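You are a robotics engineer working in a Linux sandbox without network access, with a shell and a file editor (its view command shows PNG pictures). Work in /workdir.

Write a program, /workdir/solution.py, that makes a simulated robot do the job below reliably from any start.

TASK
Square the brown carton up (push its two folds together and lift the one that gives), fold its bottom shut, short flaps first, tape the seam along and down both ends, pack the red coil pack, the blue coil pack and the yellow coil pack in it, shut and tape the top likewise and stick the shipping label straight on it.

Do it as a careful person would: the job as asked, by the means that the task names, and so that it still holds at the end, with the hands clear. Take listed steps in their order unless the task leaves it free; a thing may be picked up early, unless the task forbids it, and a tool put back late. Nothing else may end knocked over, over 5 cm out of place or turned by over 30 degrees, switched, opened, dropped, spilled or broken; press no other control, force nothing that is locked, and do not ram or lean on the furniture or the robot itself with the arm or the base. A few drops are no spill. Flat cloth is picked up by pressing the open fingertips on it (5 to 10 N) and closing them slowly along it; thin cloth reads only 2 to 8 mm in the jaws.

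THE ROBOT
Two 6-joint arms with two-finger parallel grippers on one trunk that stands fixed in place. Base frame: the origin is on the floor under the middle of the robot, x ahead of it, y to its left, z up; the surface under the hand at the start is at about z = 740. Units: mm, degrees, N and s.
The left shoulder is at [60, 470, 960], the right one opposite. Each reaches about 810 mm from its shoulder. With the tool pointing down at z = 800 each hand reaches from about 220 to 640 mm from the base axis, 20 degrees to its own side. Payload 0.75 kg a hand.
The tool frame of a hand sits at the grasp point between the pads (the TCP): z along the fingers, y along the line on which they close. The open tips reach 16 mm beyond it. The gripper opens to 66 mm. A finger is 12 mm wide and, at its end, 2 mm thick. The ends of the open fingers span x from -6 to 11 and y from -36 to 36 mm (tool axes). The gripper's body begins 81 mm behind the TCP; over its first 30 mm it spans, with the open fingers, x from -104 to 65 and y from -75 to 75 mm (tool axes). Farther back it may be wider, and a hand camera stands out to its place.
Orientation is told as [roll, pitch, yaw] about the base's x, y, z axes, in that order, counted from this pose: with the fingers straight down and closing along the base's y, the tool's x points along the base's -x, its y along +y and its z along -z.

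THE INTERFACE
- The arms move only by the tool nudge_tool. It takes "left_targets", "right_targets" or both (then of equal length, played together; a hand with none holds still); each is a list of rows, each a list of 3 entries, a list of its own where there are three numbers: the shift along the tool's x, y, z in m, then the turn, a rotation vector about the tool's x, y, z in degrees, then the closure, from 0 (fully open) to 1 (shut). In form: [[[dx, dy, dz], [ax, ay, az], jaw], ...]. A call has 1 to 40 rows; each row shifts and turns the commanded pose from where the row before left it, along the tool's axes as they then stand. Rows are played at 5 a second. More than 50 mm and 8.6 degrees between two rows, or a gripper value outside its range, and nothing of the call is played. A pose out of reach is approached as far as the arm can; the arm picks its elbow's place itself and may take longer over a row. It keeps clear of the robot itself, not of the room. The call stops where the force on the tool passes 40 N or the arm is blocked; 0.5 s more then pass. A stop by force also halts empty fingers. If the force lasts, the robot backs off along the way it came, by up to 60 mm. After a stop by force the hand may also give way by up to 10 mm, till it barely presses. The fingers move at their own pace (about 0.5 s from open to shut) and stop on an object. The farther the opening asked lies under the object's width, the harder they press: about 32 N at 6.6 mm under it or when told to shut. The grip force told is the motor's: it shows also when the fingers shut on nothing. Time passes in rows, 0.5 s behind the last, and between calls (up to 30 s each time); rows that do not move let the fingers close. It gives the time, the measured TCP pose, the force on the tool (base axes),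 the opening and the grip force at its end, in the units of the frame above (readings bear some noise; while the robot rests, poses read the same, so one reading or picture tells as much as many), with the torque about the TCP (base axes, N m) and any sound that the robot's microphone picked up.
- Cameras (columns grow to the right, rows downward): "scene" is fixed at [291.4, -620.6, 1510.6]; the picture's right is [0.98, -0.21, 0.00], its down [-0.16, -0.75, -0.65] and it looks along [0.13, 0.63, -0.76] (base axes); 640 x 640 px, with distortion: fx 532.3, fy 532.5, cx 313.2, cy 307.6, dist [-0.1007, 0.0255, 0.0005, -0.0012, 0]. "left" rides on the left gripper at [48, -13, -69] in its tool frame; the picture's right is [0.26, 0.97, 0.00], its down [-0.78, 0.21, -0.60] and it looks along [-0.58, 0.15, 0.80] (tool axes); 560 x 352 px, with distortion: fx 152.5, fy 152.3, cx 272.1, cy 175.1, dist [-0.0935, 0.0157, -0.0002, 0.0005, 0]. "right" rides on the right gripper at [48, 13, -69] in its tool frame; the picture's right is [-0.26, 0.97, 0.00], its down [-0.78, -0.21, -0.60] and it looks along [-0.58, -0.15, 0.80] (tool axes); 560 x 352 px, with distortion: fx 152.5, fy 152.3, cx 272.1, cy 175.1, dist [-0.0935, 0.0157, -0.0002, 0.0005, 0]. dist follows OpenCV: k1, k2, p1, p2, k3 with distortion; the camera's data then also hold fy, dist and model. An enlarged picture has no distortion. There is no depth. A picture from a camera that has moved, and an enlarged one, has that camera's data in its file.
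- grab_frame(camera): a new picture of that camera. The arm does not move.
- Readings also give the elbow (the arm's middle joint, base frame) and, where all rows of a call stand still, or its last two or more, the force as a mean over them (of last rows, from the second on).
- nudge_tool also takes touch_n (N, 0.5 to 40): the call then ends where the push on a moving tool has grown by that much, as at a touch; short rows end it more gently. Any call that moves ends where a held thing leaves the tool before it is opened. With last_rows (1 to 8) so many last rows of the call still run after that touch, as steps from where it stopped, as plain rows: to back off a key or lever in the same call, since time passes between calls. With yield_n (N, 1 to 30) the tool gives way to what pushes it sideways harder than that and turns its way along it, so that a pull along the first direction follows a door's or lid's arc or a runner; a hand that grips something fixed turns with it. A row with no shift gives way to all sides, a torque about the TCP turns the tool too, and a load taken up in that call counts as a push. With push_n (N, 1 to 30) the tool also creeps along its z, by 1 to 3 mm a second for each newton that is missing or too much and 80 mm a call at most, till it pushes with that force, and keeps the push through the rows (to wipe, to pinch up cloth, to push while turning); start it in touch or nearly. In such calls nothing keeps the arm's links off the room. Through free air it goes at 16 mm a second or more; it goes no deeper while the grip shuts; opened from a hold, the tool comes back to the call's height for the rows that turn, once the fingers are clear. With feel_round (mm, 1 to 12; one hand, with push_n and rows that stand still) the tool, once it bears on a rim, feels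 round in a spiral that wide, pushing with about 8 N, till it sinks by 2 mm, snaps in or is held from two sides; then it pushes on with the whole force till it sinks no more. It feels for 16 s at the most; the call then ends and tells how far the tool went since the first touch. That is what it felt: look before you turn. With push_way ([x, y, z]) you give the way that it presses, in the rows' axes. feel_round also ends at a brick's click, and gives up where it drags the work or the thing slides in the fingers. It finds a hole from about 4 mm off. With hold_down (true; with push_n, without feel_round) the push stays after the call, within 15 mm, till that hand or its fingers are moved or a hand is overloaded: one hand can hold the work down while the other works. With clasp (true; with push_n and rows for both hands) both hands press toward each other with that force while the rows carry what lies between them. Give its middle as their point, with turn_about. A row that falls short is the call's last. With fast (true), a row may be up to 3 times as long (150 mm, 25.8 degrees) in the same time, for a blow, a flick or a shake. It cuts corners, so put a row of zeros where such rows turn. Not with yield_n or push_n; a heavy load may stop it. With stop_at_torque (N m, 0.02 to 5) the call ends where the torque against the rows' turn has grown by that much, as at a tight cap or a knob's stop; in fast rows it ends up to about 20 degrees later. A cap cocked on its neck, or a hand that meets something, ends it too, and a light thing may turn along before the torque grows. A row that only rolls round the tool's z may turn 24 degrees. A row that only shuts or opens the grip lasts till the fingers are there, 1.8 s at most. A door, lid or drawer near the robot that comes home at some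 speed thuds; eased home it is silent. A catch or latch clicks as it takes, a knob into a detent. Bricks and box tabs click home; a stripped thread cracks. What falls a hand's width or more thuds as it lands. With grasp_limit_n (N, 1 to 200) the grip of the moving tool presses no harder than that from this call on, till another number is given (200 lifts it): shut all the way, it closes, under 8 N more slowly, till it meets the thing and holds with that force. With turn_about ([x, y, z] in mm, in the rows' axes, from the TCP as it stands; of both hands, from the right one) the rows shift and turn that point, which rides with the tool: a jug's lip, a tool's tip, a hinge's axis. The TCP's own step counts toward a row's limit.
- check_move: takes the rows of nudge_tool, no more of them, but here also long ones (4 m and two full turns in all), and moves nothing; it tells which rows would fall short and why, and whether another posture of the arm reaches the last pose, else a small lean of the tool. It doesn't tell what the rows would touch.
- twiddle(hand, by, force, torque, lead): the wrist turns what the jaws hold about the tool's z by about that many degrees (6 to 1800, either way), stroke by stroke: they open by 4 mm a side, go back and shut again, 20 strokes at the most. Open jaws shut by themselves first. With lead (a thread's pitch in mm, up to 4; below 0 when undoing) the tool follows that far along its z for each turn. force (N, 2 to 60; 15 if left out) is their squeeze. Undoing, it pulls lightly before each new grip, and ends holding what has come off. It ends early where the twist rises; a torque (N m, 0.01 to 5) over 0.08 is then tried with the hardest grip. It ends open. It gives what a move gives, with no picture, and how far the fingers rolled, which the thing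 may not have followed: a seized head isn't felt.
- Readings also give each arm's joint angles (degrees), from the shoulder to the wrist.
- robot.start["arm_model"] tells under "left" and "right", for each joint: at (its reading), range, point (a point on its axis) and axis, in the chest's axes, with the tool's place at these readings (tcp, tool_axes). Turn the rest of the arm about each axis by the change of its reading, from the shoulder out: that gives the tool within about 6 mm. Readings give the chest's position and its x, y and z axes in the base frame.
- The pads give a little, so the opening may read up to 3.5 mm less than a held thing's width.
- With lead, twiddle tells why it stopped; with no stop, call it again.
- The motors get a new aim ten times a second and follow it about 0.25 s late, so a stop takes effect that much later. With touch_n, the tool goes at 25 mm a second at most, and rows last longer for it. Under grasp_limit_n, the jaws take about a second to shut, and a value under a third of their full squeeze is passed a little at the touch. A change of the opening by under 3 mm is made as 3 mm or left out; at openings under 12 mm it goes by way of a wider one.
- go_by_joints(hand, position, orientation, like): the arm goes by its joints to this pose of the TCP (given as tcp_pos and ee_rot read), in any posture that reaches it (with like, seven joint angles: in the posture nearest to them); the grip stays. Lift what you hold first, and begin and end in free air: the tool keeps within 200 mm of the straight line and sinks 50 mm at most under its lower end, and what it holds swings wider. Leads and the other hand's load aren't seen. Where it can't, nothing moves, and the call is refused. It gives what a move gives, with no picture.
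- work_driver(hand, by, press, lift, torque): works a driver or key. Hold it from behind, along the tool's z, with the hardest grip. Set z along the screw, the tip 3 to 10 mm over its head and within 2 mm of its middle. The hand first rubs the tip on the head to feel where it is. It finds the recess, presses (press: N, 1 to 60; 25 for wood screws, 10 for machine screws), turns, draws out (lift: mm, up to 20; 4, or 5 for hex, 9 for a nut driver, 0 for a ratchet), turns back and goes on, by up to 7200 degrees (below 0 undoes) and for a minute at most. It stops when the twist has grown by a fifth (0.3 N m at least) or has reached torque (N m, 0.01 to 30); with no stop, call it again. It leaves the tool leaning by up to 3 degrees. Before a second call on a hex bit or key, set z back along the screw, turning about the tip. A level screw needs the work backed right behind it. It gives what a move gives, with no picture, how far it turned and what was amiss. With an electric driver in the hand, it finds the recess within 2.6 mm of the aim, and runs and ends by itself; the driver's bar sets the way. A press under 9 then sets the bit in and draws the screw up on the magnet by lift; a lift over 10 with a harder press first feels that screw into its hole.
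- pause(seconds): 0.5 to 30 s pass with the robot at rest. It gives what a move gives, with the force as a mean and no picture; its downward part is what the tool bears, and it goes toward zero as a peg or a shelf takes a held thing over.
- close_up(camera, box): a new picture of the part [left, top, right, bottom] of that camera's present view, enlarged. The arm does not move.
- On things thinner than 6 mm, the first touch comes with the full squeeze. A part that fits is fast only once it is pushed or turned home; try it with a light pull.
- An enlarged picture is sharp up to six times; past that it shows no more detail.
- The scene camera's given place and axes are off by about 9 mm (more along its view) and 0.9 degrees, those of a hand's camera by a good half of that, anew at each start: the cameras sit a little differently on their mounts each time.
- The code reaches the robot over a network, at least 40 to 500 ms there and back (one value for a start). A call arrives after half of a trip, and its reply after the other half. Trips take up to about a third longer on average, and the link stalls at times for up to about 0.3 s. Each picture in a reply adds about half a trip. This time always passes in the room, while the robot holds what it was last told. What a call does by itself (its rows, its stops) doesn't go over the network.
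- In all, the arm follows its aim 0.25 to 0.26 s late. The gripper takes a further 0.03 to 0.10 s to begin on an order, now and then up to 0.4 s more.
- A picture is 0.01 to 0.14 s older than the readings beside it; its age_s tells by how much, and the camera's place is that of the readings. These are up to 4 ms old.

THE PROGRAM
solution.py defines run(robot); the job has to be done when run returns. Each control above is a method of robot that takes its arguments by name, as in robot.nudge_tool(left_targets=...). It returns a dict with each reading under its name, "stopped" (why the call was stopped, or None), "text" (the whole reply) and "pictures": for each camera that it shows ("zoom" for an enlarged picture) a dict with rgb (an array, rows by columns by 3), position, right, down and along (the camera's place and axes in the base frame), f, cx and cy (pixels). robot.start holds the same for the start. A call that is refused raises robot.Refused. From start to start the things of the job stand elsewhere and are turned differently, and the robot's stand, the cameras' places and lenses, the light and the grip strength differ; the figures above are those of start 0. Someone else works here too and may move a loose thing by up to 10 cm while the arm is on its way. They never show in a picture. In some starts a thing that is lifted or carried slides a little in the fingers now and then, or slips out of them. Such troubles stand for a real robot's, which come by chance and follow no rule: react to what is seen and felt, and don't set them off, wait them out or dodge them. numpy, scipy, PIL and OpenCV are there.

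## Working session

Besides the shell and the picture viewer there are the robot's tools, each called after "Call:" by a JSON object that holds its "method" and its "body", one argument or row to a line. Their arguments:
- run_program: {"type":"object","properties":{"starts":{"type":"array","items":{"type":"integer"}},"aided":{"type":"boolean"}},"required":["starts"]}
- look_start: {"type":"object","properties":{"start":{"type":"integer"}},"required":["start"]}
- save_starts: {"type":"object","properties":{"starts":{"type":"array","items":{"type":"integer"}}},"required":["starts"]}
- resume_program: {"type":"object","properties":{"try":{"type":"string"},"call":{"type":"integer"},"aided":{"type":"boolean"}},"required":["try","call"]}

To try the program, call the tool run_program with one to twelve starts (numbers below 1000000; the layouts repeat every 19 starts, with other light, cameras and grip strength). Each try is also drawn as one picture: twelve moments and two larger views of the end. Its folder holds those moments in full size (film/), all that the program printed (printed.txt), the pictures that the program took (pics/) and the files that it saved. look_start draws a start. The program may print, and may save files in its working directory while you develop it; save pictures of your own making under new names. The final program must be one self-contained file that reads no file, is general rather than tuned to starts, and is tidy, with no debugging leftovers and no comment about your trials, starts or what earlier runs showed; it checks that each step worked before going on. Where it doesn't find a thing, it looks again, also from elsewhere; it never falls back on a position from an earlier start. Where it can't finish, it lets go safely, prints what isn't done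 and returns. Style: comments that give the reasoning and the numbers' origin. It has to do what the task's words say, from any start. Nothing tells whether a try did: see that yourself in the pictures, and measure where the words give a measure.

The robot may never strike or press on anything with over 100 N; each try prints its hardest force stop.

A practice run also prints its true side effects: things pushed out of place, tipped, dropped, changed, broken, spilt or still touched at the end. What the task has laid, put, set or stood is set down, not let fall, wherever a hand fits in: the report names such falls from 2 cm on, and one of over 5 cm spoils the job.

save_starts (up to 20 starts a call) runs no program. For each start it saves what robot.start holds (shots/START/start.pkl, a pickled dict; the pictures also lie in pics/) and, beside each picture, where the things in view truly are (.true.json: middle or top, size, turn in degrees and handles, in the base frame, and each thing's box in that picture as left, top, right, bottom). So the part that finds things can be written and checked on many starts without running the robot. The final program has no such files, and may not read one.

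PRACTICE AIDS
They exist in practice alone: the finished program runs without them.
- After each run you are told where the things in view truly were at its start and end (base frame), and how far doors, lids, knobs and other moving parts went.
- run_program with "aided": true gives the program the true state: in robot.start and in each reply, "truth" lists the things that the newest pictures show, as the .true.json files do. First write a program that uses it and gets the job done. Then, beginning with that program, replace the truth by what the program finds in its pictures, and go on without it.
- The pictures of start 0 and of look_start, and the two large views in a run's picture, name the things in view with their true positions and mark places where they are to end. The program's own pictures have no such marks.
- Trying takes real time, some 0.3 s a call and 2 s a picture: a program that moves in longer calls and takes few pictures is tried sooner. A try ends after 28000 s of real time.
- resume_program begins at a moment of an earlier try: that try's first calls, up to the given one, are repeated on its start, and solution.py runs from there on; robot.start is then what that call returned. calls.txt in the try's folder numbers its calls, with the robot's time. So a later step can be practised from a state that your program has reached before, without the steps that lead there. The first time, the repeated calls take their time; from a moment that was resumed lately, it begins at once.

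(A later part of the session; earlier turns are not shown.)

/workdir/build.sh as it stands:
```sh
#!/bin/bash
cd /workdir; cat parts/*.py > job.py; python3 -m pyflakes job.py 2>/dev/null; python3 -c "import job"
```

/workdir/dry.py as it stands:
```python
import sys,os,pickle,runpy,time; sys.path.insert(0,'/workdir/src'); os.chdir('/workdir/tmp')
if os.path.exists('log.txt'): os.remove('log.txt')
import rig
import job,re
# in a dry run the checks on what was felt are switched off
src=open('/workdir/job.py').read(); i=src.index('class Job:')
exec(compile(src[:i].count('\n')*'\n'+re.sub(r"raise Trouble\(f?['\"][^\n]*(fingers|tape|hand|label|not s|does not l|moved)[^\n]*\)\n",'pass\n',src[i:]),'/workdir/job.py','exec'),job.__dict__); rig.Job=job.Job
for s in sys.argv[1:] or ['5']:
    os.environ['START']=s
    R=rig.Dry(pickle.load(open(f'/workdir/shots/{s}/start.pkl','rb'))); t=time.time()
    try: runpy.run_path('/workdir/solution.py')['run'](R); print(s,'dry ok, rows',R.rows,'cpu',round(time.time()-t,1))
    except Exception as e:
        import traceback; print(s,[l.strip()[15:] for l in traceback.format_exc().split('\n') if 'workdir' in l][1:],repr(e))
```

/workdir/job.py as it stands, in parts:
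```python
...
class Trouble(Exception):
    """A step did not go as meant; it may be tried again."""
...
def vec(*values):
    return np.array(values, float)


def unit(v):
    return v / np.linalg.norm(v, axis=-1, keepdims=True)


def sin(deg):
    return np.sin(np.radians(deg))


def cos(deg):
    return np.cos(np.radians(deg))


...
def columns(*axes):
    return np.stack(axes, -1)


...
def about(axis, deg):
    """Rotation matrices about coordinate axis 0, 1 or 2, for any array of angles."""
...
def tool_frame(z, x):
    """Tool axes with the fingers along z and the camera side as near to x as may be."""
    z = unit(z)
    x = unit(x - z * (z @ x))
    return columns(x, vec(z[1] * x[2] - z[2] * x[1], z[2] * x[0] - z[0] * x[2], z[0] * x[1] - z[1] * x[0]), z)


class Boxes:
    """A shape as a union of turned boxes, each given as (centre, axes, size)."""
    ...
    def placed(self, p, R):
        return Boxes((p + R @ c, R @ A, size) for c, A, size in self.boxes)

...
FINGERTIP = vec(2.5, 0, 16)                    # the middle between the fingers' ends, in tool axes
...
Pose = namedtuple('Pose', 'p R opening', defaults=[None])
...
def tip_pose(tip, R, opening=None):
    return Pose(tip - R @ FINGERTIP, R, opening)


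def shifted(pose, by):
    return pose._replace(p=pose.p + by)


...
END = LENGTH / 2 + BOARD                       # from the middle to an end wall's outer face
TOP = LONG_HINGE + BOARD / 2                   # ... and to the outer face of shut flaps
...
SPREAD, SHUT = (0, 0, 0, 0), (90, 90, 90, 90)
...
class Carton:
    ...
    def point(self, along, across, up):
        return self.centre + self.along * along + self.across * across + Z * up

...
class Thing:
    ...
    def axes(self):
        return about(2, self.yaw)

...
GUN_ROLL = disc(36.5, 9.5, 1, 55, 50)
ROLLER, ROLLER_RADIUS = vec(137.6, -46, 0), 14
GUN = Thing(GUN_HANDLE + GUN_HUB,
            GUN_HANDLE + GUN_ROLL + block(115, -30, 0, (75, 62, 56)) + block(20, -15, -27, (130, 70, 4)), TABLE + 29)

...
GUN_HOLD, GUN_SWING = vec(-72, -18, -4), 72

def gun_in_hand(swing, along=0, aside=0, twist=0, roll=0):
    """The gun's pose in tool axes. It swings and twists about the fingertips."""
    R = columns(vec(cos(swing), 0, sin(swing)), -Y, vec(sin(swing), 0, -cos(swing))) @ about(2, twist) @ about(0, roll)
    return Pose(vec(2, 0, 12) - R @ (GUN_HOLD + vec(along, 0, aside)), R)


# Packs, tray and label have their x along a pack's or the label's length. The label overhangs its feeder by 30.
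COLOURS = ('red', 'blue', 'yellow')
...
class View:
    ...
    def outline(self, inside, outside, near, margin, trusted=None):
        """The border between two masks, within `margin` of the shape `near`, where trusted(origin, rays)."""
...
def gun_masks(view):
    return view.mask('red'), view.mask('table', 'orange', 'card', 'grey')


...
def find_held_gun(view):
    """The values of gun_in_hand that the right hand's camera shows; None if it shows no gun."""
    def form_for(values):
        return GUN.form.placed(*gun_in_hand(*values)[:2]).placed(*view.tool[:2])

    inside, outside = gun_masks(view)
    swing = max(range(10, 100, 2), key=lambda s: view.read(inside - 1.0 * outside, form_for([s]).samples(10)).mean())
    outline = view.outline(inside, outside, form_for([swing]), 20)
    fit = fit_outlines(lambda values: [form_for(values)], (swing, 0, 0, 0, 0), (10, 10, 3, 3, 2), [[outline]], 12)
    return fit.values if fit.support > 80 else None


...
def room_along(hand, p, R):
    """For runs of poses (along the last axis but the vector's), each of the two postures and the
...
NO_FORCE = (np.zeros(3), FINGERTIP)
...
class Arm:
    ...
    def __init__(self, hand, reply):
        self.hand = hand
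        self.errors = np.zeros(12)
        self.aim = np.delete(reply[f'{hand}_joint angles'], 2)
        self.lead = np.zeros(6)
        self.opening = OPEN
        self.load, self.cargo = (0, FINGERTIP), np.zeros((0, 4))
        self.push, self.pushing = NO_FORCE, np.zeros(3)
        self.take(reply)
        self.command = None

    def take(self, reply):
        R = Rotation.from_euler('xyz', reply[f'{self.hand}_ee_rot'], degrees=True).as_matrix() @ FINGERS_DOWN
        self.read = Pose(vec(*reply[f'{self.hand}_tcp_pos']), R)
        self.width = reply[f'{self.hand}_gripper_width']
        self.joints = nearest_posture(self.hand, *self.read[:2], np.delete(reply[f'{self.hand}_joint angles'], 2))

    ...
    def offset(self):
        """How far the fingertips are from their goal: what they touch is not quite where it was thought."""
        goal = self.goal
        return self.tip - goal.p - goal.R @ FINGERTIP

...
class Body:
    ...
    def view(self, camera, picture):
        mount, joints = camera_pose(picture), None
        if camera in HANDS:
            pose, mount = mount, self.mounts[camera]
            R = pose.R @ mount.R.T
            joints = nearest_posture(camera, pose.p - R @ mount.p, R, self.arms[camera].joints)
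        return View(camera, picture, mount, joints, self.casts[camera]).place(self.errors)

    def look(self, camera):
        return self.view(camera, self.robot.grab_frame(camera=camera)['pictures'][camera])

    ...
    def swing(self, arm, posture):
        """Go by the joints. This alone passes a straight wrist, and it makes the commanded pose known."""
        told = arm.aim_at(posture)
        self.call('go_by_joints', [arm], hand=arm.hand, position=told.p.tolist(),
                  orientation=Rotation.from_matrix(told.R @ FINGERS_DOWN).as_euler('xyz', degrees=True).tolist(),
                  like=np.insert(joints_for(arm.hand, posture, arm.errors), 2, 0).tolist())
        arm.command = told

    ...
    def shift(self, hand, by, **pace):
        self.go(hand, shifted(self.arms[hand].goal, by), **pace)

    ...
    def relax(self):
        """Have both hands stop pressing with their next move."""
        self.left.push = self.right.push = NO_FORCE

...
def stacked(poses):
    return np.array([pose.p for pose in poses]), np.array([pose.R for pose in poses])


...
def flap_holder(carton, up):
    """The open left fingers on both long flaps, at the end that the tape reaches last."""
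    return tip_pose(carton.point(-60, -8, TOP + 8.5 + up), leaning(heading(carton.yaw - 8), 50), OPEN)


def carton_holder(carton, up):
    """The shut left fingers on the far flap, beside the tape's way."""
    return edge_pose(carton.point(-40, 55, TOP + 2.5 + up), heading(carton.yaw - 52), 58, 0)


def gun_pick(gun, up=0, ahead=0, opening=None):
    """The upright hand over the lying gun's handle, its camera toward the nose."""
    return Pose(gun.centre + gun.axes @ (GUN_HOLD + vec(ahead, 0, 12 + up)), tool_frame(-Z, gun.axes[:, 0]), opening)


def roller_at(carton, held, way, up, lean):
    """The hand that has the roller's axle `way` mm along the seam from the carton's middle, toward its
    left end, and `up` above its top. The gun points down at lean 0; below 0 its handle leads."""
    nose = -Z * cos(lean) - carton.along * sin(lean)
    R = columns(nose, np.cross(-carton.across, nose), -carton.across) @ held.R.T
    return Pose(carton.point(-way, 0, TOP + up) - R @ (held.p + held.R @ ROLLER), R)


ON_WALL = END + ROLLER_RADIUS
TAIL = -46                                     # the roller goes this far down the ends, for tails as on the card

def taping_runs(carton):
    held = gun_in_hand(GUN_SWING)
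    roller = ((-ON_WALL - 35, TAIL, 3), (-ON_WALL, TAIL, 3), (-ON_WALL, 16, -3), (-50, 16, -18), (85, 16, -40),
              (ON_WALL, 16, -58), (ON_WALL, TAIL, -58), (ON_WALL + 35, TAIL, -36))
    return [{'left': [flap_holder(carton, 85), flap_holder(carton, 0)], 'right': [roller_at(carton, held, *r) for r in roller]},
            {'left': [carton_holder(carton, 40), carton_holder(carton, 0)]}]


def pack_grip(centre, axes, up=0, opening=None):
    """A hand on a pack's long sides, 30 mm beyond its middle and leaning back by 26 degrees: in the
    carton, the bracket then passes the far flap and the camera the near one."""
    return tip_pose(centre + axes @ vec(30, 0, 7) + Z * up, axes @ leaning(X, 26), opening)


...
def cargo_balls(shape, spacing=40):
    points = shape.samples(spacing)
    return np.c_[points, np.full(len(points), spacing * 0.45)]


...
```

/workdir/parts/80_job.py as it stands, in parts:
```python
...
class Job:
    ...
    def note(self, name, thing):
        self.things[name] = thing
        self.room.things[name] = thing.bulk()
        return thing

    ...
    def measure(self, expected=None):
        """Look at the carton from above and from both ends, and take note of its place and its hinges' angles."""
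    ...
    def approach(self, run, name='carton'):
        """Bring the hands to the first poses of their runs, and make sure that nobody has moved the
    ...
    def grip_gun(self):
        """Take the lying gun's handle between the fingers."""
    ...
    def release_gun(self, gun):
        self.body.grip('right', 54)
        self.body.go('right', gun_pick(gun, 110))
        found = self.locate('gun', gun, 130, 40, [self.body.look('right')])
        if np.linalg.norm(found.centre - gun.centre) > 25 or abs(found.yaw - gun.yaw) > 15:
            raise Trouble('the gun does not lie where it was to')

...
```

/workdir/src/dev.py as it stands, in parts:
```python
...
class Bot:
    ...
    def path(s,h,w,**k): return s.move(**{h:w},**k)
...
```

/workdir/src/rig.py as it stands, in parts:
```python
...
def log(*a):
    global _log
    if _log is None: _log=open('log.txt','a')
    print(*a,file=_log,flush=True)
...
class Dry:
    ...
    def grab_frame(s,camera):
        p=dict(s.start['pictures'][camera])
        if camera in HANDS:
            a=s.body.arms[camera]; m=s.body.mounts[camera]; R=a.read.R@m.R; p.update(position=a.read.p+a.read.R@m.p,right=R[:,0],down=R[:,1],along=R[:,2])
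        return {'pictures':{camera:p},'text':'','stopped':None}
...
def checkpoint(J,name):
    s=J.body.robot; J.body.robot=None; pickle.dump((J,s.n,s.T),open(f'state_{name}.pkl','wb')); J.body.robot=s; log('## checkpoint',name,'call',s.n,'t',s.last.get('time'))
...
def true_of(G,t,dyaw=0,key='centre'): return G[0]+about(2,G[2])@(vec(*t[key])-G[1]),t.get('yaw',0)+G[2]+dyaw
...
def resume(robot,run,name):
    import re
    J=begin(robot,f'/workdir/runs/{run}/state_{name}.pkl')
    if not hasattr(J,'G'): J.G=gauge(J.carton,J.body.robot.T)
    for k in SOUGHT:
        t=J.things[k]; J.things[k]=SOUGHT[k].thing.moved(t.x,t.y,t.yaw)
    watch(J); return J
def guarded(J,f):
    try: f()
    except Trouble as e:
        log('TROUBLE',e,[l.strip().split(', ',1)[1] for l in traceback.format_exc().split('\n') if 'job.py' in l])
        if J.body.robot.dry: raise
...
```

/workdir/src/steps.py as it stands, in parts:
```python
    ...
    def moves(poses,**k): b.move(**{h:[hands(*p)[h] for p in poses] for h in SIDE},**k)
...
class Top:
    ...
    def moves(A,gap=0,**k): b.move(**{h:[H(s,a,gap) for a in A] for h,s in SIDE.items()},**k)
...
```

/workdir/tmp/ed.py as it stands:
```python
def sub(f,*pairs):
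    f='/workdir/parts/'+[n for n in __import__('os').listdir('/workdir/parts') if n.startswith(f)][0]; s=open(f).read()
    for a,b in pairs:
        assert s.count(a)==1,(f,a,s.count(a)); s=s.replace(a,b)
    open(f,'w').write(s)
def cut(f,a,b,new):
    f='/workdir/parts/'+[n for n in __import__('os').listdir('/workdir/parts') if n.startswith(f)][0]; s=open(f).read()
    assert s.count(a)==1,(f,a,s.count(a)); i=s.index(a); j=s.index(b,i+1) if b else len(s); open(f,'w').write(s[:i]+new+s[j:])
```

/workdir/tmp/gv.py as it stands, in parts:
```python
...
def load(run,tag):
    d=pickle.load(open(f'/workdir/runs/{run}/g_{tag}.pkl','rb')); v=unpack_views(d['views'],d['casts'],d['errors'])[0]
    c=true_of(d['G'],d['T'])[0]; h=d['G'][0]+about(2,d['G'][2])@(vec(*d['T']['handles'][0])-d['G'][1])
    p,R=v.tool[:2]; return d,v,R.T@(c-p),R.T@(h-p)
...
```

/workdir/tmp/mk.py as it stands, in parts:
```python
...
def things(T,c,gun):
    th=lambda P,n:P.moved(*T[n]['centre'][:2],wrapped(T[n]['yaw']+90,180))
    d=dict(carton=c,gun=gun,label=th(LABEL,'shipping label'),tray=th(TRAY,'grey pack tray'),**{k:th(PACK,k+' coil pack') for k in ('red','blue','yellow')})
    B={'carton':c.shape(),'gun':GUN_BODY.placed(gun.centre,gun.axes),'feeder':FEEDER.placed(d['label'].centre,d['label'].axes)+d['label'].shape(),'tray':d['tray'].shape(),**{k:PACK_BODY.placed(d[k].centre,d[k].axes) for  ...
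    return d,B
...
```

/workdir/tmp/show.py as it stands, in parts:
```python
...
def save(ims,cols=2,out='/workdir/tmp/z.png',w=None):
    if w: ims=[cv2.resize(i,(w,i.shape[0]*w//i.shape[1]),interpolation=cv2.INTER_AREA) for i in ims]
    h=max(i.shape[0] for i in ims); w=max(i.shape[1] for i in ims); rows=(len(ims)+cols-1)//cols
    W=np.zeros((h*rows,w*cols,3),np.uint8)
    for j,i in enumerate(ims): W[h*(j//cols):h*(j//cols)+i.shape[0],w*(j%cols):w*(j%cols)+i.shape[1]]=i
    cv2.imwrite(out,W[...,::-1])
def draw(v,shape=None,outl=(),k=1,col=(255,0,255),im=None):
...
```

```bash
cd /workdir && python3 - <<'E'
import sys; sys.path.insert(0,'tmp')
from ed import *
cut('30','def gun_in_hand','# Packs, tray and label','''def gun_in_hand(swing, along=0, twist=0):
    """The gun's pose in tool axes. It swings and twists about the fingertips."""
    R = columns(vec(cos(swing), 0, sin(swing)), -Y, vec(sin(swing), 0, -cos(swing))) @ about(2, twist)
    return Pose(vec(2, 0, 12) - R @ (GUN_HOLD + X * along), R)


''')
sub('40',("(swing, 0, 0, 0, 0), (10, 10, 3, 3, 2)","(swing, 0, 0), (10, 3, 2)"))
cut('70','def gun_pick','def roller_at','''def gun_pick(gun, up=0, opening=None):
    """The upright hand over the lying gun's handle, its camera toward the nose."""
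    return Pose(gun.centre + gun.axes @ (GUN_HOLD + Z * (12 + up)), tool_frame(-Z, gun.axes[:, 0]), opening)


def gun_raised(gun, angle, up=0, tilt=0):
    """The hand that has raised the gun by `angle` about its nose's lower edge, and then by `up`; it may tilt nose up."""
    nose = vec(222, 0, -25)
    tip = gun.centre + gun.axes @ (GUN_HOLD + nose - about(1, angle) @ nose + Z * (up - 4))
    return tip_pose(tip, gun_pick(gun).R @ about(1, tilt))


''')
open('parts/80_job.py','a').write('''
    # -------------------------------------------------------------------------------- taping

    def weigh_gun(self):
        """See how the gun lies in the hand, and have the arm allow for it. Returns the values of gun_in_hand."""
        arm, hold = self.body.right, find_held_gun(self.body.look('right'))
        if hold is None or arm.width < 14:
            raise Trouble('the gun is not in the hand')
        held = gun_in_hand(*hold)
        arm.load, arm.cargo = (GUN_WEIGHT, held.p + held.R @ GUN_BALANCE), gun_cargo(held)
        return hold

    def take_gun(self):
        """Lift the gun and let it swing down in the fingers. It stops at about 53 degrees from the level,
        so tilting the hand adds to the swing."""
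        body, gun = self.body, self.grip_gun()
        del self.room.things['gun']
        body.right.load = (GUN_WEIGHT / 2, FINGERTIP)
        body.go('right', *(gun_raised(gun, angle) for angle in (15, 30, 45)), step=12)
        body.right.load = (GUN_WEIGHT, Z * 110)
        tilt = 0
        for _ in range(4):
            body.go('right', gun_raised(gun, 50, 80, tilt), step=15, turn=3, settle=3)
            missing = GUN_SWING - self.weigh_gun()[0]
            if missing < 3:
                break
            tilt = min(tilt + missing, 45)
        body.go('right', gun_raised(gun, 50, 80))

    def put_gun(self, gun):
        """Stand the gun on its nose and lay it down about that."""
        body = self.body
        tilt = max(self.weigh_gun()[0] - 55, 0)
        body.approach('right', [gun_raised(gun, 55, 70), gun_raised(gun, 55, 0, tilt), gun_pick(gun)])
        body.go('right', gun_raised(gun, 55, 15, tilt), step=12)
        body.right.load = (GUN_WEIGHT / 2, FINGERTIP)
        body.go('right', *(gun_raised(gun, angle, 0, tilt * angle / 55) for angle in (55, 45, 35, 25, 15, 6)), step=8)
        body.right.unload()
        body.go('right', gun_pick(gun), step=5, settle=2)
        self.note('gun', gun)
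        self.release_gun(gun)

    def tape(self):
        """Run the gun up the right end, along the seam and down the left end, and cut. The left hand holds
        the flaps shut until the tape does, and then the carton."""
        body, carton = self.body, self.carton
        self.approach(taping_runs(carton)[0])
        roller = Roller(body, carton, self.weigh_gun())
        body.go('left', flap_holder(carton, 40), step=6)
        for up, force in ((3, 4), (0, 8)):
            body.left.push = (-Z * force, FINGERTIP)
            body.go('left', flap_holder(carton, up), step=6, settle=2)
        if abs(body.left.offset[2]) > 14:
            raise Trouble('the fingers do not hold the flaps shut')
        roller.climb()
        roller.go(-50, ON_TOP, -18, (2, 7), PLAY, trim=Y)
        body.left.push = NO_FORCE
        body.shift('left', Z * 15, step=5)
        body.shift('left', Z * 25 + carton.across * 40 - carton.along * 20)
        body.go('left', carton_holder(carton, 40))
        body.go('left', carton_holder(carton, 0), step=8)
        body.left.push = (-Z * 7, FINGERTIP)
        body.shift('left', 0, settle=3)
        roller.finish()
        body.relax()
        body.shift('left', Z * 80 + Y * 40)
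        body.go('right', roller.pose(ON_WALL + 32, 62, -40), roller.pose(0, 82, -20), step=20)
        self.note('carton', replace(carton, flaps=SHUT))
''')
open('parts/75_roller.py','w').write('''# ------------------------------------------------------------------------------- laying tape

PLAY = 6                                       # degrees that the gun twists in the jaws when its roller is pushed
TWIST_PER_MM = 4.8                             # ... and by which that pries them open


class Roller:
    """Steers the held gun by its roller. Places are `way` along the seam and `up` from the carton's top.

    Tape sticks only where the roller presses, and is heard to rip off the roll every 19 mm. The force that it
    takes depends on the arm's friction, so on each wall it is raised until a rip is heard. Round the
    corners the roller goes without force; it would jump them and tear the tape.
    """

    def __init__(self, body, carton, hold):
        self.body, self.arm, self.carton, self.hold = body, body.right, carton, hold
        self.axes = columns(-carton.along, carton.across, Z)
        self.width, self.twisting = self.arm.width, 1
        self.bias = np.zeros(3)

    @property
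    def twist(self):
        return self.twisting * np.clip((self.arm.width - self.width) * TWIST_PER_MM, 0, PLAY)

    def held(self, twist):
        return gun_in_hand(*self.hold + vec(0, 0, twist))

    def axle(self, twist):
        held = self.held(twist)
        return held.p + held.R @ ROLLER

    def pose(self, way, up, lean, twist=0):
        return shifted(roller_at(self.carton, self.held(twist), way, up, lean), self.axes @ self.bias)

    def go(self, way, up, lean, push=(0, 0), twist=0, trim=0, **pace):
        """Move, pushing (onward, down). Along the axes in `trim`, what the roller lacks is added to later moves.
        Returns what was heard."""
        before = len(self.body.heard)
        self.arm.push = (self.axes @ vec(push[0], 0, -push[1]), self.axle(0))
        self.body.go('right', self.pose(way, up, lean, twist), step=4, **pace)
        tool = self.arm.pose
        self.lack = (self.carton.point(-way, 0, TOP + up) - tool.p - tool.R @ self.axle(self.twist)) @ self.axes
        self.bias += 0.7 * self.lack * trim
        return self.body.heard[before:]

    def climb(self):
        """Start the tape on the right end, and bring the roller up onto the top."""
        self.go(-ON_WALL - 6, TAIL, 3, trim=Y + Z)
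        for force in (3, 5, 7, 9, 11):
            if 'rip' in self.go(-ON_WALL, TAIL, 3, (force, 0), PLAY, Y + Z, settle=3):
                break
        else:
            raise Trouble('the tape does not take')
        for up in (-28, -8):
            self.go(-ON_WALL, up, 3, (force + 1, 0), PLAY, Y)
        self.go(-ON_WALL - 2, -8, 0, settle=3)
        self.go(-ON_WALL + 2, ON_TOP, -3, trim=Y)
        self.go(-END + 8, ON_TOP + 3, -8, trim=X + Y)
        self.go(-END + 13, ON_TOP, -8, (0, 2), settle=1)
        self.go(-END + 18, ON_TOP, -9, (1, 6), 2, settle=2)

    def finish(self):
        """Roll on to the left end and down it, the handle leading ever more, then raise the handle till the blade cuts."""
        for way, lean, trim in ((25, -30, X + Y), (85, -40, X + Y), (END - 11, -42, Y)):
            self.go(way, ON_TOP, lean, (2, 7), PLAY, trim)
        self.go(END - 11, ON_TOP + 2, -55)
        self.twisting = -1
        self.go(ON_WALL - 2, ON_TOP, STEEP)
        self.go(ON_WALL + 6, -6, STEEP, trim=X + Y + Z)
        for force in range(0, 19, 3):
            if 'rip' in self.go(ON_WALL, -6, STEEP, (-force, 0), self.twist, Y + Z, settle=2):
                break
        for up in (-28, TAIL):
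            self.go(ON_WALL, up, STEEP, (-force - 2, 0), -PLAY, Y)
        for lean in (-48, -42, -36, -30):
            if 'snap' in self.go(ON_WALL, TAIL, lean, (-force, 0), -PLAY, turn=2, settle=1):
                break
        self.go(ON_WALL + 37, TAIL + 10, -40)


''')
sub('70',('''ON_WALL = END + ROLLER_RADIUS
''','''ON_WALL, ON_TOP = END + ROLLER_RADIUS, ROLLER_RADIUS + 2
STEEP = -60                                    # the lean at which the roller, not the blade, meets the far end
'''),('''    roller = ((-ON_WALL - 35, TAIL, 3), (-ON_WALL, TAIL, 3), (-ON_WALL, 16, -3), (-50, 16, -18), (85, 16, -40),
              (ON_WALL, 16, -58), (ON_WALL, TAIL, -58), (ON_WALL + 35, TAIL, -36))''','''    roller = ((-ON_WALL - 35, TAIL, 3), (-ON_WALL, TAIL, 3), (-ON_WALL, ON_TOP, -3), (-50, ON_TOP, -18), (85, ON_TOP, -40),
              (ON_WALL, ON_TOP, STEEP), (ON_WALL, TAIL, STEEP), (ON_WALL + 35, TAIL, -36))'''),
('''def pack_grip(''','''def gun_cargo(held):
    return cargo_balls(GUN.body.placed(held.p, held.R))


def pack_grip('''))
sub('30',("ROLLER, ROLLER_RADIUS = vec(137.6, -46, 0), 14\n","ROLLER, ROLLER_RADIUS = vec(137.6, -46, 0), 14\nGUN_WEIGHT, GUN_BALANCE = 4.5, vec(25, 5, 0)\n"))
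sub('60',('''        self.load, self.cargo = (0, FINGERTIP), np.zeros((0, 4))
        self.push, self.pushing = NO_FORCE, np.zeros(3)
        self.take(reply)
        self.command = None
''','''        self.push, self.pushing = NO_FORCE, np.zeros(3)
        self.command = None
        self.unload()
        self.take(reply)

    def unload(self):
        self.load, self.cargo = (0, FINGERTIP), np.zeros((0, 4))
'''))
E
./build.sh; cat >> src/rig.py <<'E'
def trueroller(J,R):
    """true roller (way, across, up), lean, and the carton's shift"""
    s=J.body.robot; s.grab_frame(camera='scene'); g=s.T['red tape gun']; c=true_of(J.G,g)[0]; h=J.G[0]+about(2,J.G[2])@(vec(*g['handles'][0])-J.G[1])
    A=J.body.right.pose.R@R.held(0).R; A=Rotation.align_vectors([unit(c-h),A[:,2]],[unit(vec(93,18,0)),Z],weights=[100,1])[0].as_matrix()
    r=(c+A@ROLLER-R.carton.point(0,0,TOP))@R.axes; t=s.T['brown carton']; m=true_of(J.G,t)[0]+R.carton.across*77
    return f"true {r.round().astype(int)} lean {math.degrees(math.atan2(A[:,0]@R.axes[:,0],-A[2,0])):.0f} carton {((m-R.carton.centre)@R.axes).round().astype(int)}"
def watch_roller(J,truth=True):
    go=job.Roller.go
    def wrap(R,way,up,lean,push=(0,0),twist=0,trim=0,**k):
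        h=go(R,way,up,lean,push,twist,trim,**k); s=J.body.robot
        if s.dry: return ['rip','snap']
        F=vec(*s.last['right_ft_force'])@R.axes
        log(f'[{s.n}] {way:.0f} {up:.0f} {lean} F{push} lack{R.lack.round().astype(int)} tw{R.twist:.1f} b{R.bias.round().astype(int)} f{F.round().astype(int)}',trueroller(J,R) if truth else '',' '.join(h)); return h
    job.Roller.go=wrap
    def held(v):
        x=vec(72,0,0) if J.body.robot.dry else _fh(v); log('hold',x); return x
    job.find_held_gun=held
_fh=job.find_held_gun
E
cat > solution.py <<'E'
import sys; sys.path.insert(0,'/workdir/src')
from rig import *
def run(robot):
    J=resume(robot,'075_start14','brought'); body=J.body; watch_roller(J)
    def steps():
        berth=J.things['gun']
        J.take_gun(); checkpoint(J,'held'); J.tape(); checkpoint(J,'taped'); J.put_gun(berth); J.measure(); checkpoint(J,'put')
    guarded(J,steps)
E
python3 dry.py 14; cat tmp/log.txt
python3 - <<'E'
import sys; sys.path.insert(0,'/workdir/src')
from rig import *
J,n,T=pickle.load(open('/workdir/runs/075_start14/state_brought.pkl','rb'))
for run in taping_runs(J.carton):
  for h,poses in run.items():
    q,rm=room_along(h,*stacked(poses)); print(h,rm); print(q[rm.argmax()].round())
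E
```

```text
14 dry ok, rows 519 cpu 1.0
hold [72.  0.  0.]
## checkpoint held call 224 t 0.0
hold [72.  0.  0.]
## checkpoint taped call 261 t 0.0
hold [72.  0.  0.]
## checkpoint put call 275 t None
left [-0.7 -0.7]
[[ 72.  45.  41. -21.  48.  27.]
 [ 72.  46.  54. -28.  34.  36.]]
right [  6.9 -90. ]
[[  7.  15.  66.  13.  87. -37.]
 [ 11.  10.  72.  13.  84. -34.]
 [ 17.   9.  62.   6.  92. -28.]
 [ 45.  -2.  78. -17.  85.  -5.]
 [ 85.  16.  68. -43. 103.  24.]
 [ 96.  40.  48. -59. 117.  23.]
 [ 96.  41.  58. -55. 111.  34.]
 [ 90.  23.  65. -39. 101.  34.]]
left [8.5 8.5]
[[ 52.  49.  50.  54.  48. -70.]
 [ 52.  51.  53.  58.  44. -77.]]
```

Call:
{"method": "resume_program", "body": {
  "try": "075_start14",
  "call": 212,
  "aided": true
}}

```text
start 14: the program ran to its end; ended at 620 s after 96 calls; force stops 0; side effects: none; picture: runs/077_start14/film.png
truly, at the start (base frame, mm): brown carton middle [472.0, -173.0, 742.0], turned -104.0 degrees; red coil pack middle [475.0, 210.0, 766.0], turned -95.0 degrees; brown carton inside top [429.0, -163.0, 818.0], turned -104.0 degrees; blue coil pack middle [465.0, 123.0, 766.0], turned -97.0 degrees; yellow coil pack middle [455.0, 35.0, 766.0], turned -94.0 degrees; shipping label middle [683.0, -325.0, 815.0], turned -75.0 degrees; brown carton back bottom flap middle [351.0, -298.0, 751.0], turned to 0.0 degrees (shut 90.0, open 0.0); brown carton front bottom flap middle [386.0, -152.0, 742.0], turned to 0.0 degrees (shut 90.0, open 0.0); brown carton left bottom flap middle [398.0, -119.0, 748.0], turned to 0.0 degrees (shut 90.0, open 0.0); brown carton back wall middle [437.0, -319.0, 751.0], turned to 178.0 degrees (shut 90.0, open 0.0); brown carton left wall middle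 [481.0, -139.0, 748.0], turned to 2.0 degrees (shut 90.0, open 0.0); grey pack tray middle [465.0, 123.0, 747.0], turned -96.0 degrees; brown carton back top flap middle [523.0, -340.0, 751.0], turned to 0.0 degrees (shut 90.0, open 0.0); brown carton front top flap middle [559.0, -194.0, 742.0], turned to 0.0 degrees (shut 90.0, open 0.0); brown carton left top flap middle [563.0, -159.0, 748.0], turned to 0.0 degrees (shut 90.0, open 0.0); label feeder middle [708.0, -318.0, 777.0], turned -75.0 degrees
truly, at the end (base frame, mm): brown carton middle [332.0, -270.0, 866.0], turned -44.0 degrees; red coil pack middle [475.0, 210.0, 766.0], turned -95.0 degrees; brown carton inside top [385.0, -215.0, 911.0], turned -44.0 degrees; blue coil pack middle [465.0, 123.0, 766.0], turned -97.0 degrees; yellow coil pack middle [456.0, 39.0, 766.0], turned -95.0 degrees; shipping label middle [683.0, -325.0, 815.0], turned -75.0 degrees; brown carton left bottom flap middle [332.0, -164.0, 913.0], turned to 90.0 degrees (shut 90.0, open 0.0); brown carton right bottom flap middle [438.0, -266.0, 913.0], turned to 90.0 degrees (shut 90.0, open 0.0); brown carton left wall middle [305.0, -138.0, 866.0], turned to 89.7 degrees (shut 90.0, open 0.0); brown carton front bottom flap middle [358.0, -243.0, 917.0], turned to 90.2 degrees (shut 90.0, open 0.0); brown carton back bottom flap middle [412.0, -188.0, 917.0], turned to 90.3 degrees (shut 90.0, open 0.0); brown carton right wall middle [466.0, -293.0, 866.0], turned to 89.7 degrees (shut 90.0, open 0.0); brown carton left top flap middle [305.0, -138.0, 782.0], turned to 1.1 degrees (shut 90.0, open 0.0); brown carton back wall middle [439.0, -160.0, 866.0], turned to 90.3 degrees (shut 90.0, open 0.0); brown carton right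 top flap middle [466.0, -293.0, 782.0], turned to -0.0 degrees (shut 90.0, open 0.0); brown carton front top flap middle [332.0, -270.0, 778.0], turned to -0.0 degrees (shut 90.0, open 0.0)
truly, parts that move: brown carton back bottom flap turns from 90 (shut) to 0 (open) degrees: 0 at the start, 0 to 90.3 on the way, 90.3 at the end; brown carton front bottom flap turns from 90 (shut) to 0 (open) degrees: 0 at the start, 0 to 90.4 on the way, 90.2 at the end; brown carton left bottom flap turns from 90 (shut) to 0 (open) degrees: 0 at the start, 0 to 90.1 on the way, 90 at the end; brown carton back wall turns from 90 (shut) to 0 (open) degrees: 178 at the start, 90.3 to 178 on the way, 90.3 at the end; brown carton left wall turns from 90 (shut) to 0 (open) degrees: 2 at the start, 2 to 89.7 on the way, 89.7 at the end; brown carton back top flap turns from 90 (shut) to 0 (open) degrees: 0 at the start, -0.1 to 0.9 on the way, 0.8 at the end; brown carton front top flap turns from 90 (shut) to 0 (open) degrees: 0 at the start, -0.1 to 0.8 on the way, -0 at the end; brown carton left top flap turns from 90 (shut) to 0 (open) degrees: 0 at the start, 0 to 1.2 on the way, 1.1 at the end
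```

```bash
cd /workdir && cat $(ls -d runs/* | tail -1)/log.txt
```

```text
hold [55.1 -0.8  0. ]
hold [70.  -1.7  0.4]
## checkpoint held call 226 t 484.2
hold [70.1 -0.4  3. ]
[236] -134 -46 3 F(0, 0) lack[  9  -2 -12] tw0.0 b[ 0 -1 -8] f[-13  15   5] true [-130    2  -30] lean 5 carton [-1  1  0] 
[238] -128 -46 3 F(3, 0) lack[9 0 1] tw5.3 b[ 0 -1 -8] f[-7  3  2] true [-127    2  -44] lean 5 carton [-1  1  0] rip
[240] -128 -28 3 F(4, 0) lack[ 6 -1  0] tw5.3 b[ 0 -2 -8] f[  4 -11 -13] true [-123    3  -25] lean 5 carton [-1  1  0] rip
[242] -128 -8 3 F(4, 0) lack[ 4 -1 -1] tw5.3 b[ 0 -2 -8] f[  4 -13 -15] true [-121    4   -4] lean 6 carton [-1  1  0] 
[244] -130 -8 0 F(0, 0) lack[ 9 -1 -2] tw1.4 b[ 0 -2 -8] f[-9 12  3] true [-132    4   -5] lean -1 carton [-1  1  0] 
[246] -126 16 -3 F(0, 0) lack[ 3 -1 -4] tw0.0 b[ 0 -3 -8] f[ -2   1 -10] true [-118    4   22] lean -1 carton [-1  1  0] 
[248] -106 19 -8 F(0, 0) lack[ 4 -1 -2] tw0.0 b[ 3 -4 -8] f[-8 14  6] true [-98   3  20] lean -6 carton [-1  1  0] 
[250] -101 16 -8 F(0, 2) lack[2 2 0] tw0.0 b[ 3 -4 -8] f[-5 12  6] true [-92   1  16] lean -6 carton [-1  1  0] 
[252] -96 16 -9 F(1, 6) lack[-9  0  0] tw0.0 b[ 3 -4 -8] f[-4  5 11] true [-76   2  16] lean -5 carton [-1  1  0] rip
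[254] -50 16 -18 F(2, 7) lack[-23  -2  -1] tw0.0 b[ 3 -5 -8] f[-3  8 20] true [-18   1  16] lean -10 carton [-1  1  0] rip rip rip
[261] 25 16 -30 F(2, 7) lack[ 2 -3 -3] tw5.3 b[ 4 -7 -8] f[-7 -6  7] true [32  0 17] lean -28 carton [-1  1  0] rip rip
[263] 85 16 -40 F(2, 7) lack[ 6 -2 -6] tw6.0 b[ 8 -8 -8] f[-9 -7  8] true [90 -3 16] lean -38 carton [-1  1  0] rip rip rip
[265] 103 16 -42 F(2, 7) lack[-28  12  24] tw3.4 b[ 8  0 -8] f[-10 -11 -12] true [169 -13 -27] lean -26 carton [-1  1  0] rip
[267] 103 18 -55 F(0, 0) lack[ 1 -4 -8] tw3.4 b[ 8  0 -8] f[-12 -10  -9] true [130   4  -4] lean -47 carton [-1  1  0] 
[269] 126 16 -60 F(0, 0) lack[-15  -4  12] tw-3.4 b[ 8  0 -8] f[-18 -13 -10] true [151   4  -7] lean -52 carton [-1  1  0] 
[271] 134 -6 -60 F(0, 0) lack[-14  -4  11] tw-3.4 b[-2 -3  0] f[1 0 0] true [158   4 -29] lean -52 carton [-1  1  0] 
[273] 128 -6 -60 F(0, 0) lack[ 1 -1 -6] tw-3.4 b[-2 -3 -4] f[16 13 -3] true [136   1 -12] lean -55 carton [-1  1  0] 
[275] 128 -6 -60 F(-3, 0) lack[ 7  0 -4] tw-3.4 b[-2 -3 -7] f[10  8 -6] true [131   1 -14] lean -55 carton [-1  1  0] 
[277] 128 -6 -60 F(-6, 0) lack[12  0 -4] tw-3.4 b[ -2  -3 -10] f[10  8 -4] true [125   0 -15] lean -56 carton [-1  1  0] 
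[279] 128 -6 -60 F(-9, 0) lack[13  1 -3] tw-3.4 b[ -2  -2 -12] f[12  7 -1] true [125  -1 -17] lean -56 carton [-1  1  0] 
[281] 128 -6 -60 F(-12, 0) lack[11  0  5] tw-5.3 b[-2 -2 -9] f[11  3  0] true [126   0 -22] lean -55 carton [-1  1  0] rip
[283] 128 -28 -60 F(-14, 0) lack[11  1 -2] tw-5.8 b[-2 -2 -9] f[12 -1  1] true [125  -3 -37] lean -57 carton [-1  1  0] rip
[285] 128 -46 -60 F(-14, 0) lack[10  1 -3] tw-5.8 b[-2 -1 -9] f[12 -1  1] true [125  -3 -53] lean -58 carton [-1  1  0] 
[287] 128 -46 -48 F(-12, 0) lack[14 -2 -3] tw-5.8 b[-2 -1 -9] f[23 11 -3] true [125   0 -53] lean -46 carton [-1  1  0] 
[289] heard [' snap']
[289] 128 -46 -42 F(-12, 0) lack[15 -3 -2] tw-6.0 b[-2 -1 -9] f[20  7 -2] true [124   1 -52] lean -40 carton [-1  1  0] snap
[291] 165 -36 -40 F(0, 0) lack[-14  -4  10] tw-5.3 b[-2 -1 -9] f[-13 -12 -11] true [193   1 -53] lean -30 carton [-1  1  0] 
## checkpoint taped call 294 t 583.0
hold [70.4 -3.7 -5.9]
[308] seen (378.1,-222.4) -44.3 w89 f[90 90 89 90] 0.93 d [1. 0.] true [ 380.1 -223.7  866. ] -44.3 lb90 rb90 Fb90 bb90 lt1 rt0 Ft0 lw90
## checkpoint put call 308 t None
```

```bash
cd /workdir && ls runs/077_start14/pics | tail -8; python3 - <<'E'
import glob,cv2,numpy as np
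fs=sorted(glob.glob('/workdir/runs/077_start14/pics/*.png'))
fs=[f for f in fs if 'scene' not in f][-3:]
ims=[cv2.resize(cv2.imread(f)[10:170,170:370],None,fx=2.5,fy=2.5,interpolation=cv2.INTER_CUBIC) for f in fs]
cv2.imwrite('/workdir/tmp/z.png',np.hstack(ims))
E
cat runs/057_start5/log.txt | cut -c1-200 | head -40
```

```text
347_right.json
347_right.png
350_right.json
350_right.png
352_right.json
352_right.png
354_left.json
354_left.png
resumed /workdir/runs/054_start5/state_ready.pkl 113
[115] -134 -50 3 F 0 0 true [-132.8    3.2  -40.9] est [-133.8    2.   -40.6] delta 0.0 bias [ 0. -1. -7.] lean 3 carton [-0.  2. -0.] []
[117] -128 -50 3 F 3 0 true [-127.9    1.3  -50.8] est [-126.2   -1.2  -48.7] delta 4.8 bias [ 0. -1. -8.] lean 3 carton [-0.  2. -0.] ['rip']
[119] -128 -30 3 F 4 0 true [-128.7    0.5  -31.9] est [-126.2   -2.3  -30.2] delta 4.8 bias [ 0.  1. -8.] lean 3 carton [-0.  2. -0.] ['rip']
[121] -128 -10 3 F 4 0 true [-128.9    2.   -12.9] est [-126.    -1.   -10.9] delta 4.8 bias [ 0.  2. -8.] lean 3 carton [-0.  2. -0.] ['rip']
[123] -130 -10 0 F 0 0 true [-131.3    4.   -15.1] est [-129.2    1.   -12.4] delta 0.0 bias [ 0.  2. -8.] lean -1 carton [-0.  2. -0.] []
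[125] -126 14 -3 F 0 0 true [-129.     2.4    8.7] est [-126.2   -0.7   11.3] delta 0.0 bias [ 0.  2. -8.] lean -4 carton [-0.  2. -0.] []
[127] -106 17 -8 F 0 0 true [-108.7    5.8   14.1] est [-107.2    1.9   16.1] delta 0.0 bias [ 1.  1. -8.] lean -8 carton [-0.  2. -0.] []
[129] -101 14 -8 F 0 2 true [-105.6    4.9   14.9] est [-103.9    0.9   16.4] delta 0.0 bias [ 1.  1. -8.] lean -9 carton [-0.  2. -0.] ['rip']
[131] -96 14 -9 F 1 6 true [-91.1   2.6  14.3] est [-88.6   1.   16.2] delta 0.0 bias [ 1.  1. -8.] lean -8 carton [-0.  2. -0.] ['rip']
[133] -50 14 -18 F 2 7 true [-41.2   2.5  14. ] est [-38.3   3.   14.9] delta 2.4 bias [ 1. -1. -8.] lean -16 carton [-0.  2. -0.] ['rip', 'rip']
[138]  l [382.4 -86.6 934.1] err [ 6.6 -2.   9.6] [-1.3 -0.7  0.7] F [ 5. -4. 28.] w 0.0 q [ 52.  36.  81.  74.  29. -90.]
[140] 25 14 -30 F 2 7 true [15.2 -3.1 14.9] est [14.7 -0.9 15.2] delta 6 bias [ 8. -1. -8.] lean -32 carton [ 1.  3. -0.] ['rip', 'rip', 'rip']
[142] 85 14 -40 F 2 7 true [83.1 -1.1 14.3] est [82.8  1.1 14.8] delta 6 bias [10. -1. -8.] lean -42 carton [ 1.  3. -0.] ['rip', 'rip', 'rip', 'rip']
[144] 103 14 -42 F 2 7 true [104.5  -2.2  13.8] est [103.8   0.7  14.5] delta 6 bias [10. -2. -8.] lean -44 carton [ 1.  3. -0.] ['rip']
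## checkpoint corner call 144
[146] 103 16 -55 F 0 0 true [110.7  -6.4  14. ] est [110.6  -2.3  15.1] delta 0.0 bias [10. -2. -8.] lean -55 carton [ 1.  3. -0.] []
[148] 126 14 -62 F 0 0 true [133.2  -5.2  10.8] est [133.8  -1.9  12.2] delta -0.0 bias [10. -2. -8.] lean -62 carton [ 1.  3. -0.] []
[150] 134 -8 -62 F 0 0 true [142.1  -5.3 -11.5] est [141.9  -1.9  -9.1] delta -0.0 bias [ 4. -0. -7.] lean -62 carton [ 1.  3. -0.] []
[152] 128 -8 -62 F 0 0 true [131.5  -3.8 -14.5] est [130.7   0.2 -11.7] delta -0.0 bias [ 4. -1. -4.] lean -62 carton [ 1.  3. -0.] []
[154] 128 -8 -62 F -3 0 true [128.3  -3.7 -10.5] est [128.4  -0.6  -8.2] delta -0.0 bias [ 4. -0. -4.] lean -62 carton [ 1.  3. -0.] []
[156] 128 -8 -62 F -6 0 true [128.7  -2.3 -10.5] est [128.4   0.1  -7.5] delta -1.0 bias [ 4. -0. -4.] lean -61 carton [ 1.  3. -0.] []
[158] 128 -8 -62 F -9 0 true [127.4   0.3  -9.9] est [129.    1.1  -8.5] delta -4.8 bias [ 4. -1. -4.] lean -60 carton [ 1.  3. -0.] []
[160] 128 -8 -62 F -12 0 true [127.5   0.4  -9.4] est [129.6   0.4  -7.7] delta -6 bias [ 4. -1. -4.] lean -62 carton [ 1.  3. -0.] ['rip']
[162] 128 -30 -62 F -14 0 true [127.7  -0.3 -25.1] est [129.3   0.4 -22.8] delta -6 bias [ 4. -2. -4.] lean -63 carton [ 1.  3. -0.] ['rip']
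[164] 128 -50 -62 F -14 0 true [128.1  -4.  -45.2] est [129.3  -1.5 -43.2] delta -6 bias [ 4. -1. -4.] lean -63 carton [ 1.  3. -0.] ['rip']
## checkpoint down call 165
[167] 128 -50 -48 F -12 0 true [125.4  -2.2 -48.4] est [126.7  -0.7 -46.9] delta -6 bias [ 4. -1. -4.] lean -50 carton [-1.  2. -0.] []
[169] 128 -50 -42 F -12 0 true [125.7  -1.2 -49.4] est [125.2   0.7 -46.4] delta -6 bias [ 4. -1. -4.] lean -44 carton [-1.  2. -0.] []
[170] note: heard: snap
[171] 128 -50 -36 F -12 0 true [126.7  -1.5 -49.1] est [124.7   1.7 -45.4] delta -6 bias [ 4. -1. -4.] lean -38 carton [-1.  2. -0.] ['snap']
[173] 165 -40 -40 F 0 0 true [184.7  -0.5 -52.6] est [181.1   0.9 -47.8] delta -4.8 bias [ 4. -1. -4.] lean -34 carton [-1.  2. -0.] []
[179] 170 gun [ 351. -604.  882.] -90.0 60 in tool [ 45.9 -13.2  74.4] phi 59 yaw 2 w 21.8 F [ 3.  3. 16.] err [ 2.6 -0.1  9.6]
[180] 130 gun [ 348. -593.  856.] -91.0 40 in tool [ 62.6 -13.7  51.9] phi 39 yaw 2 w 21.8 F [1. 2. 9.] err [0.8 4.4 2.2]
[181] 90 gun [ 347. -582.  830.] -91.0 26 in tool [ 70.5 -14.6  36.9] phi 25 yaw 1 w 21.8 F [0. 2. 8.] err [-0.2  2.   1.2]
[182] 50 gun [ 347. -573.  804.] -91.0 14 in tool [ 74.3 -15.   22.3] phi 13 yaw 1 w 21.8 F [ 2. -0.  5.] err [-0.5  3.   0.5]
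[183] 20 gun [ 347. -568.  784.] -91.0 6 in tool [ 74.8 -15.1  13.6] phi 6 yaw 1 w 21.8 F [ 3. -1.  5.] err [-0.5  2.7  1.7]
[184] 0 gun [ 345. -565.  769.] -90.0 0 in tool [ 74.2 -15.4   5.5] phi -1 yaw 1 w 21.6 F [0. 0. 9.] err [-3.3  3.1 -1.1]
[187] put gun [ 345. -565.  769.] -90.0 0 in tool [ 75.1 -14.3 116.9] phi -1 yaw 0 w 52.8 F [ 0.  1. -8.] err [-2.4  1.6  0.4]
carton [ 382.4 -171.   866.1] e [   4. -100.    0.] bottom [  0.   0. 100.] 5 res 0.5
```

View /workdir/tmp/z.png

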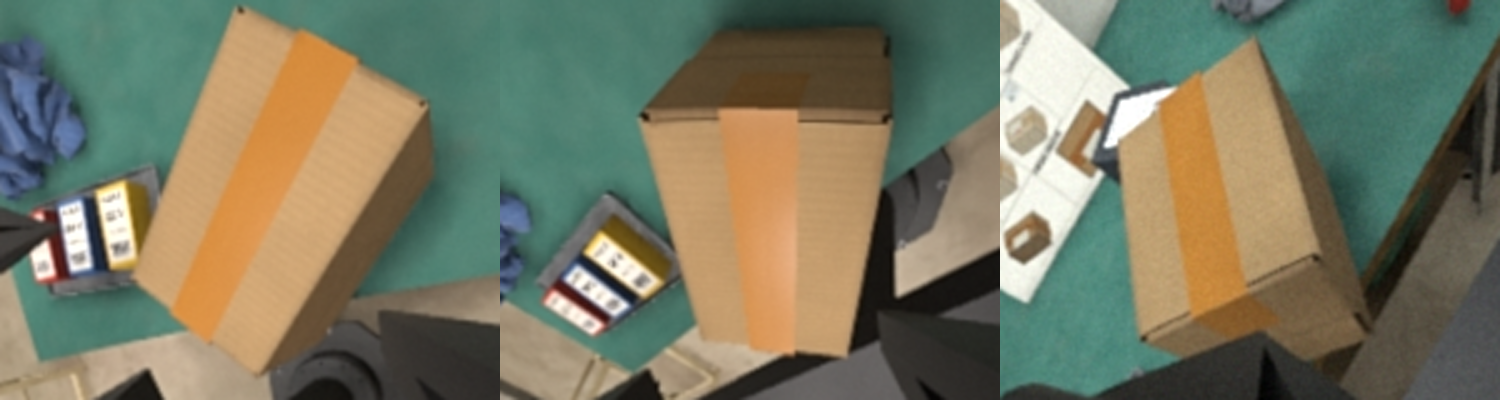

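```bash
cd /workdir && ls runs/077_start14/pics | grep right | tr '\n' ' '; cat >> src/rig.py <<'E'
def viewof(J,path):
    p=json.load(open(path[:-4]+'.json')); p['rgb']=cv2.imread(path)[...,::-1].copy(); return J.body.view(path[:-4].split('_')[-1],p)
def state(run,name): return pickle.load(open(f'/workdir/runs/{run}/state_{name}.pkl','rb'))[0]
E
cat > tmp/gv3.py <<'E'
import sys; sys.path.insert(0,'/workdir/src')
from rig import *
run=sys.argv[1]; J=state(run,sys.argv[2]); ims=[]
for n in sys.argv[3:]:
    v=viewof(J,f'/workdir/runs/{run}/pics/{n}_right.png'); x=find_held_gun(v); print(n,x)
    if x is None: ims.append(draw(v,k=3)[60:560,420:900]); continue
    S=GUN.form.placed(*gun_in_hand(*x)[:2]).placed(*v.tool[:2]); o=v.outline(*gun_masks(v),S,20)
    ims.append(draw(v,Boxes(S.boxes[:3]),[o],k=3)[60:560,420:900])
save(ims,3)
E
```

```text
258_right.json 258_right.png 260_right.json 260_right.png 267_right.json 267_right.png 269_right.json 269_right.png 275_right.json 275_right.png 277_right.json 277_right.png 340_right.json 340_right.png 347_right.json 347_right.png 350_right.json 350_right.png 352_right.json 352_right.png 
```

```bash
cd /workdir && python3 tmp/gv3.py 077_start14 held 269 277 340
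```

```text
269 [70.  -1.7  0.4]
277 [70.1 -0.4  3. ]
340 [70.4 -3.7 -5.9]
```

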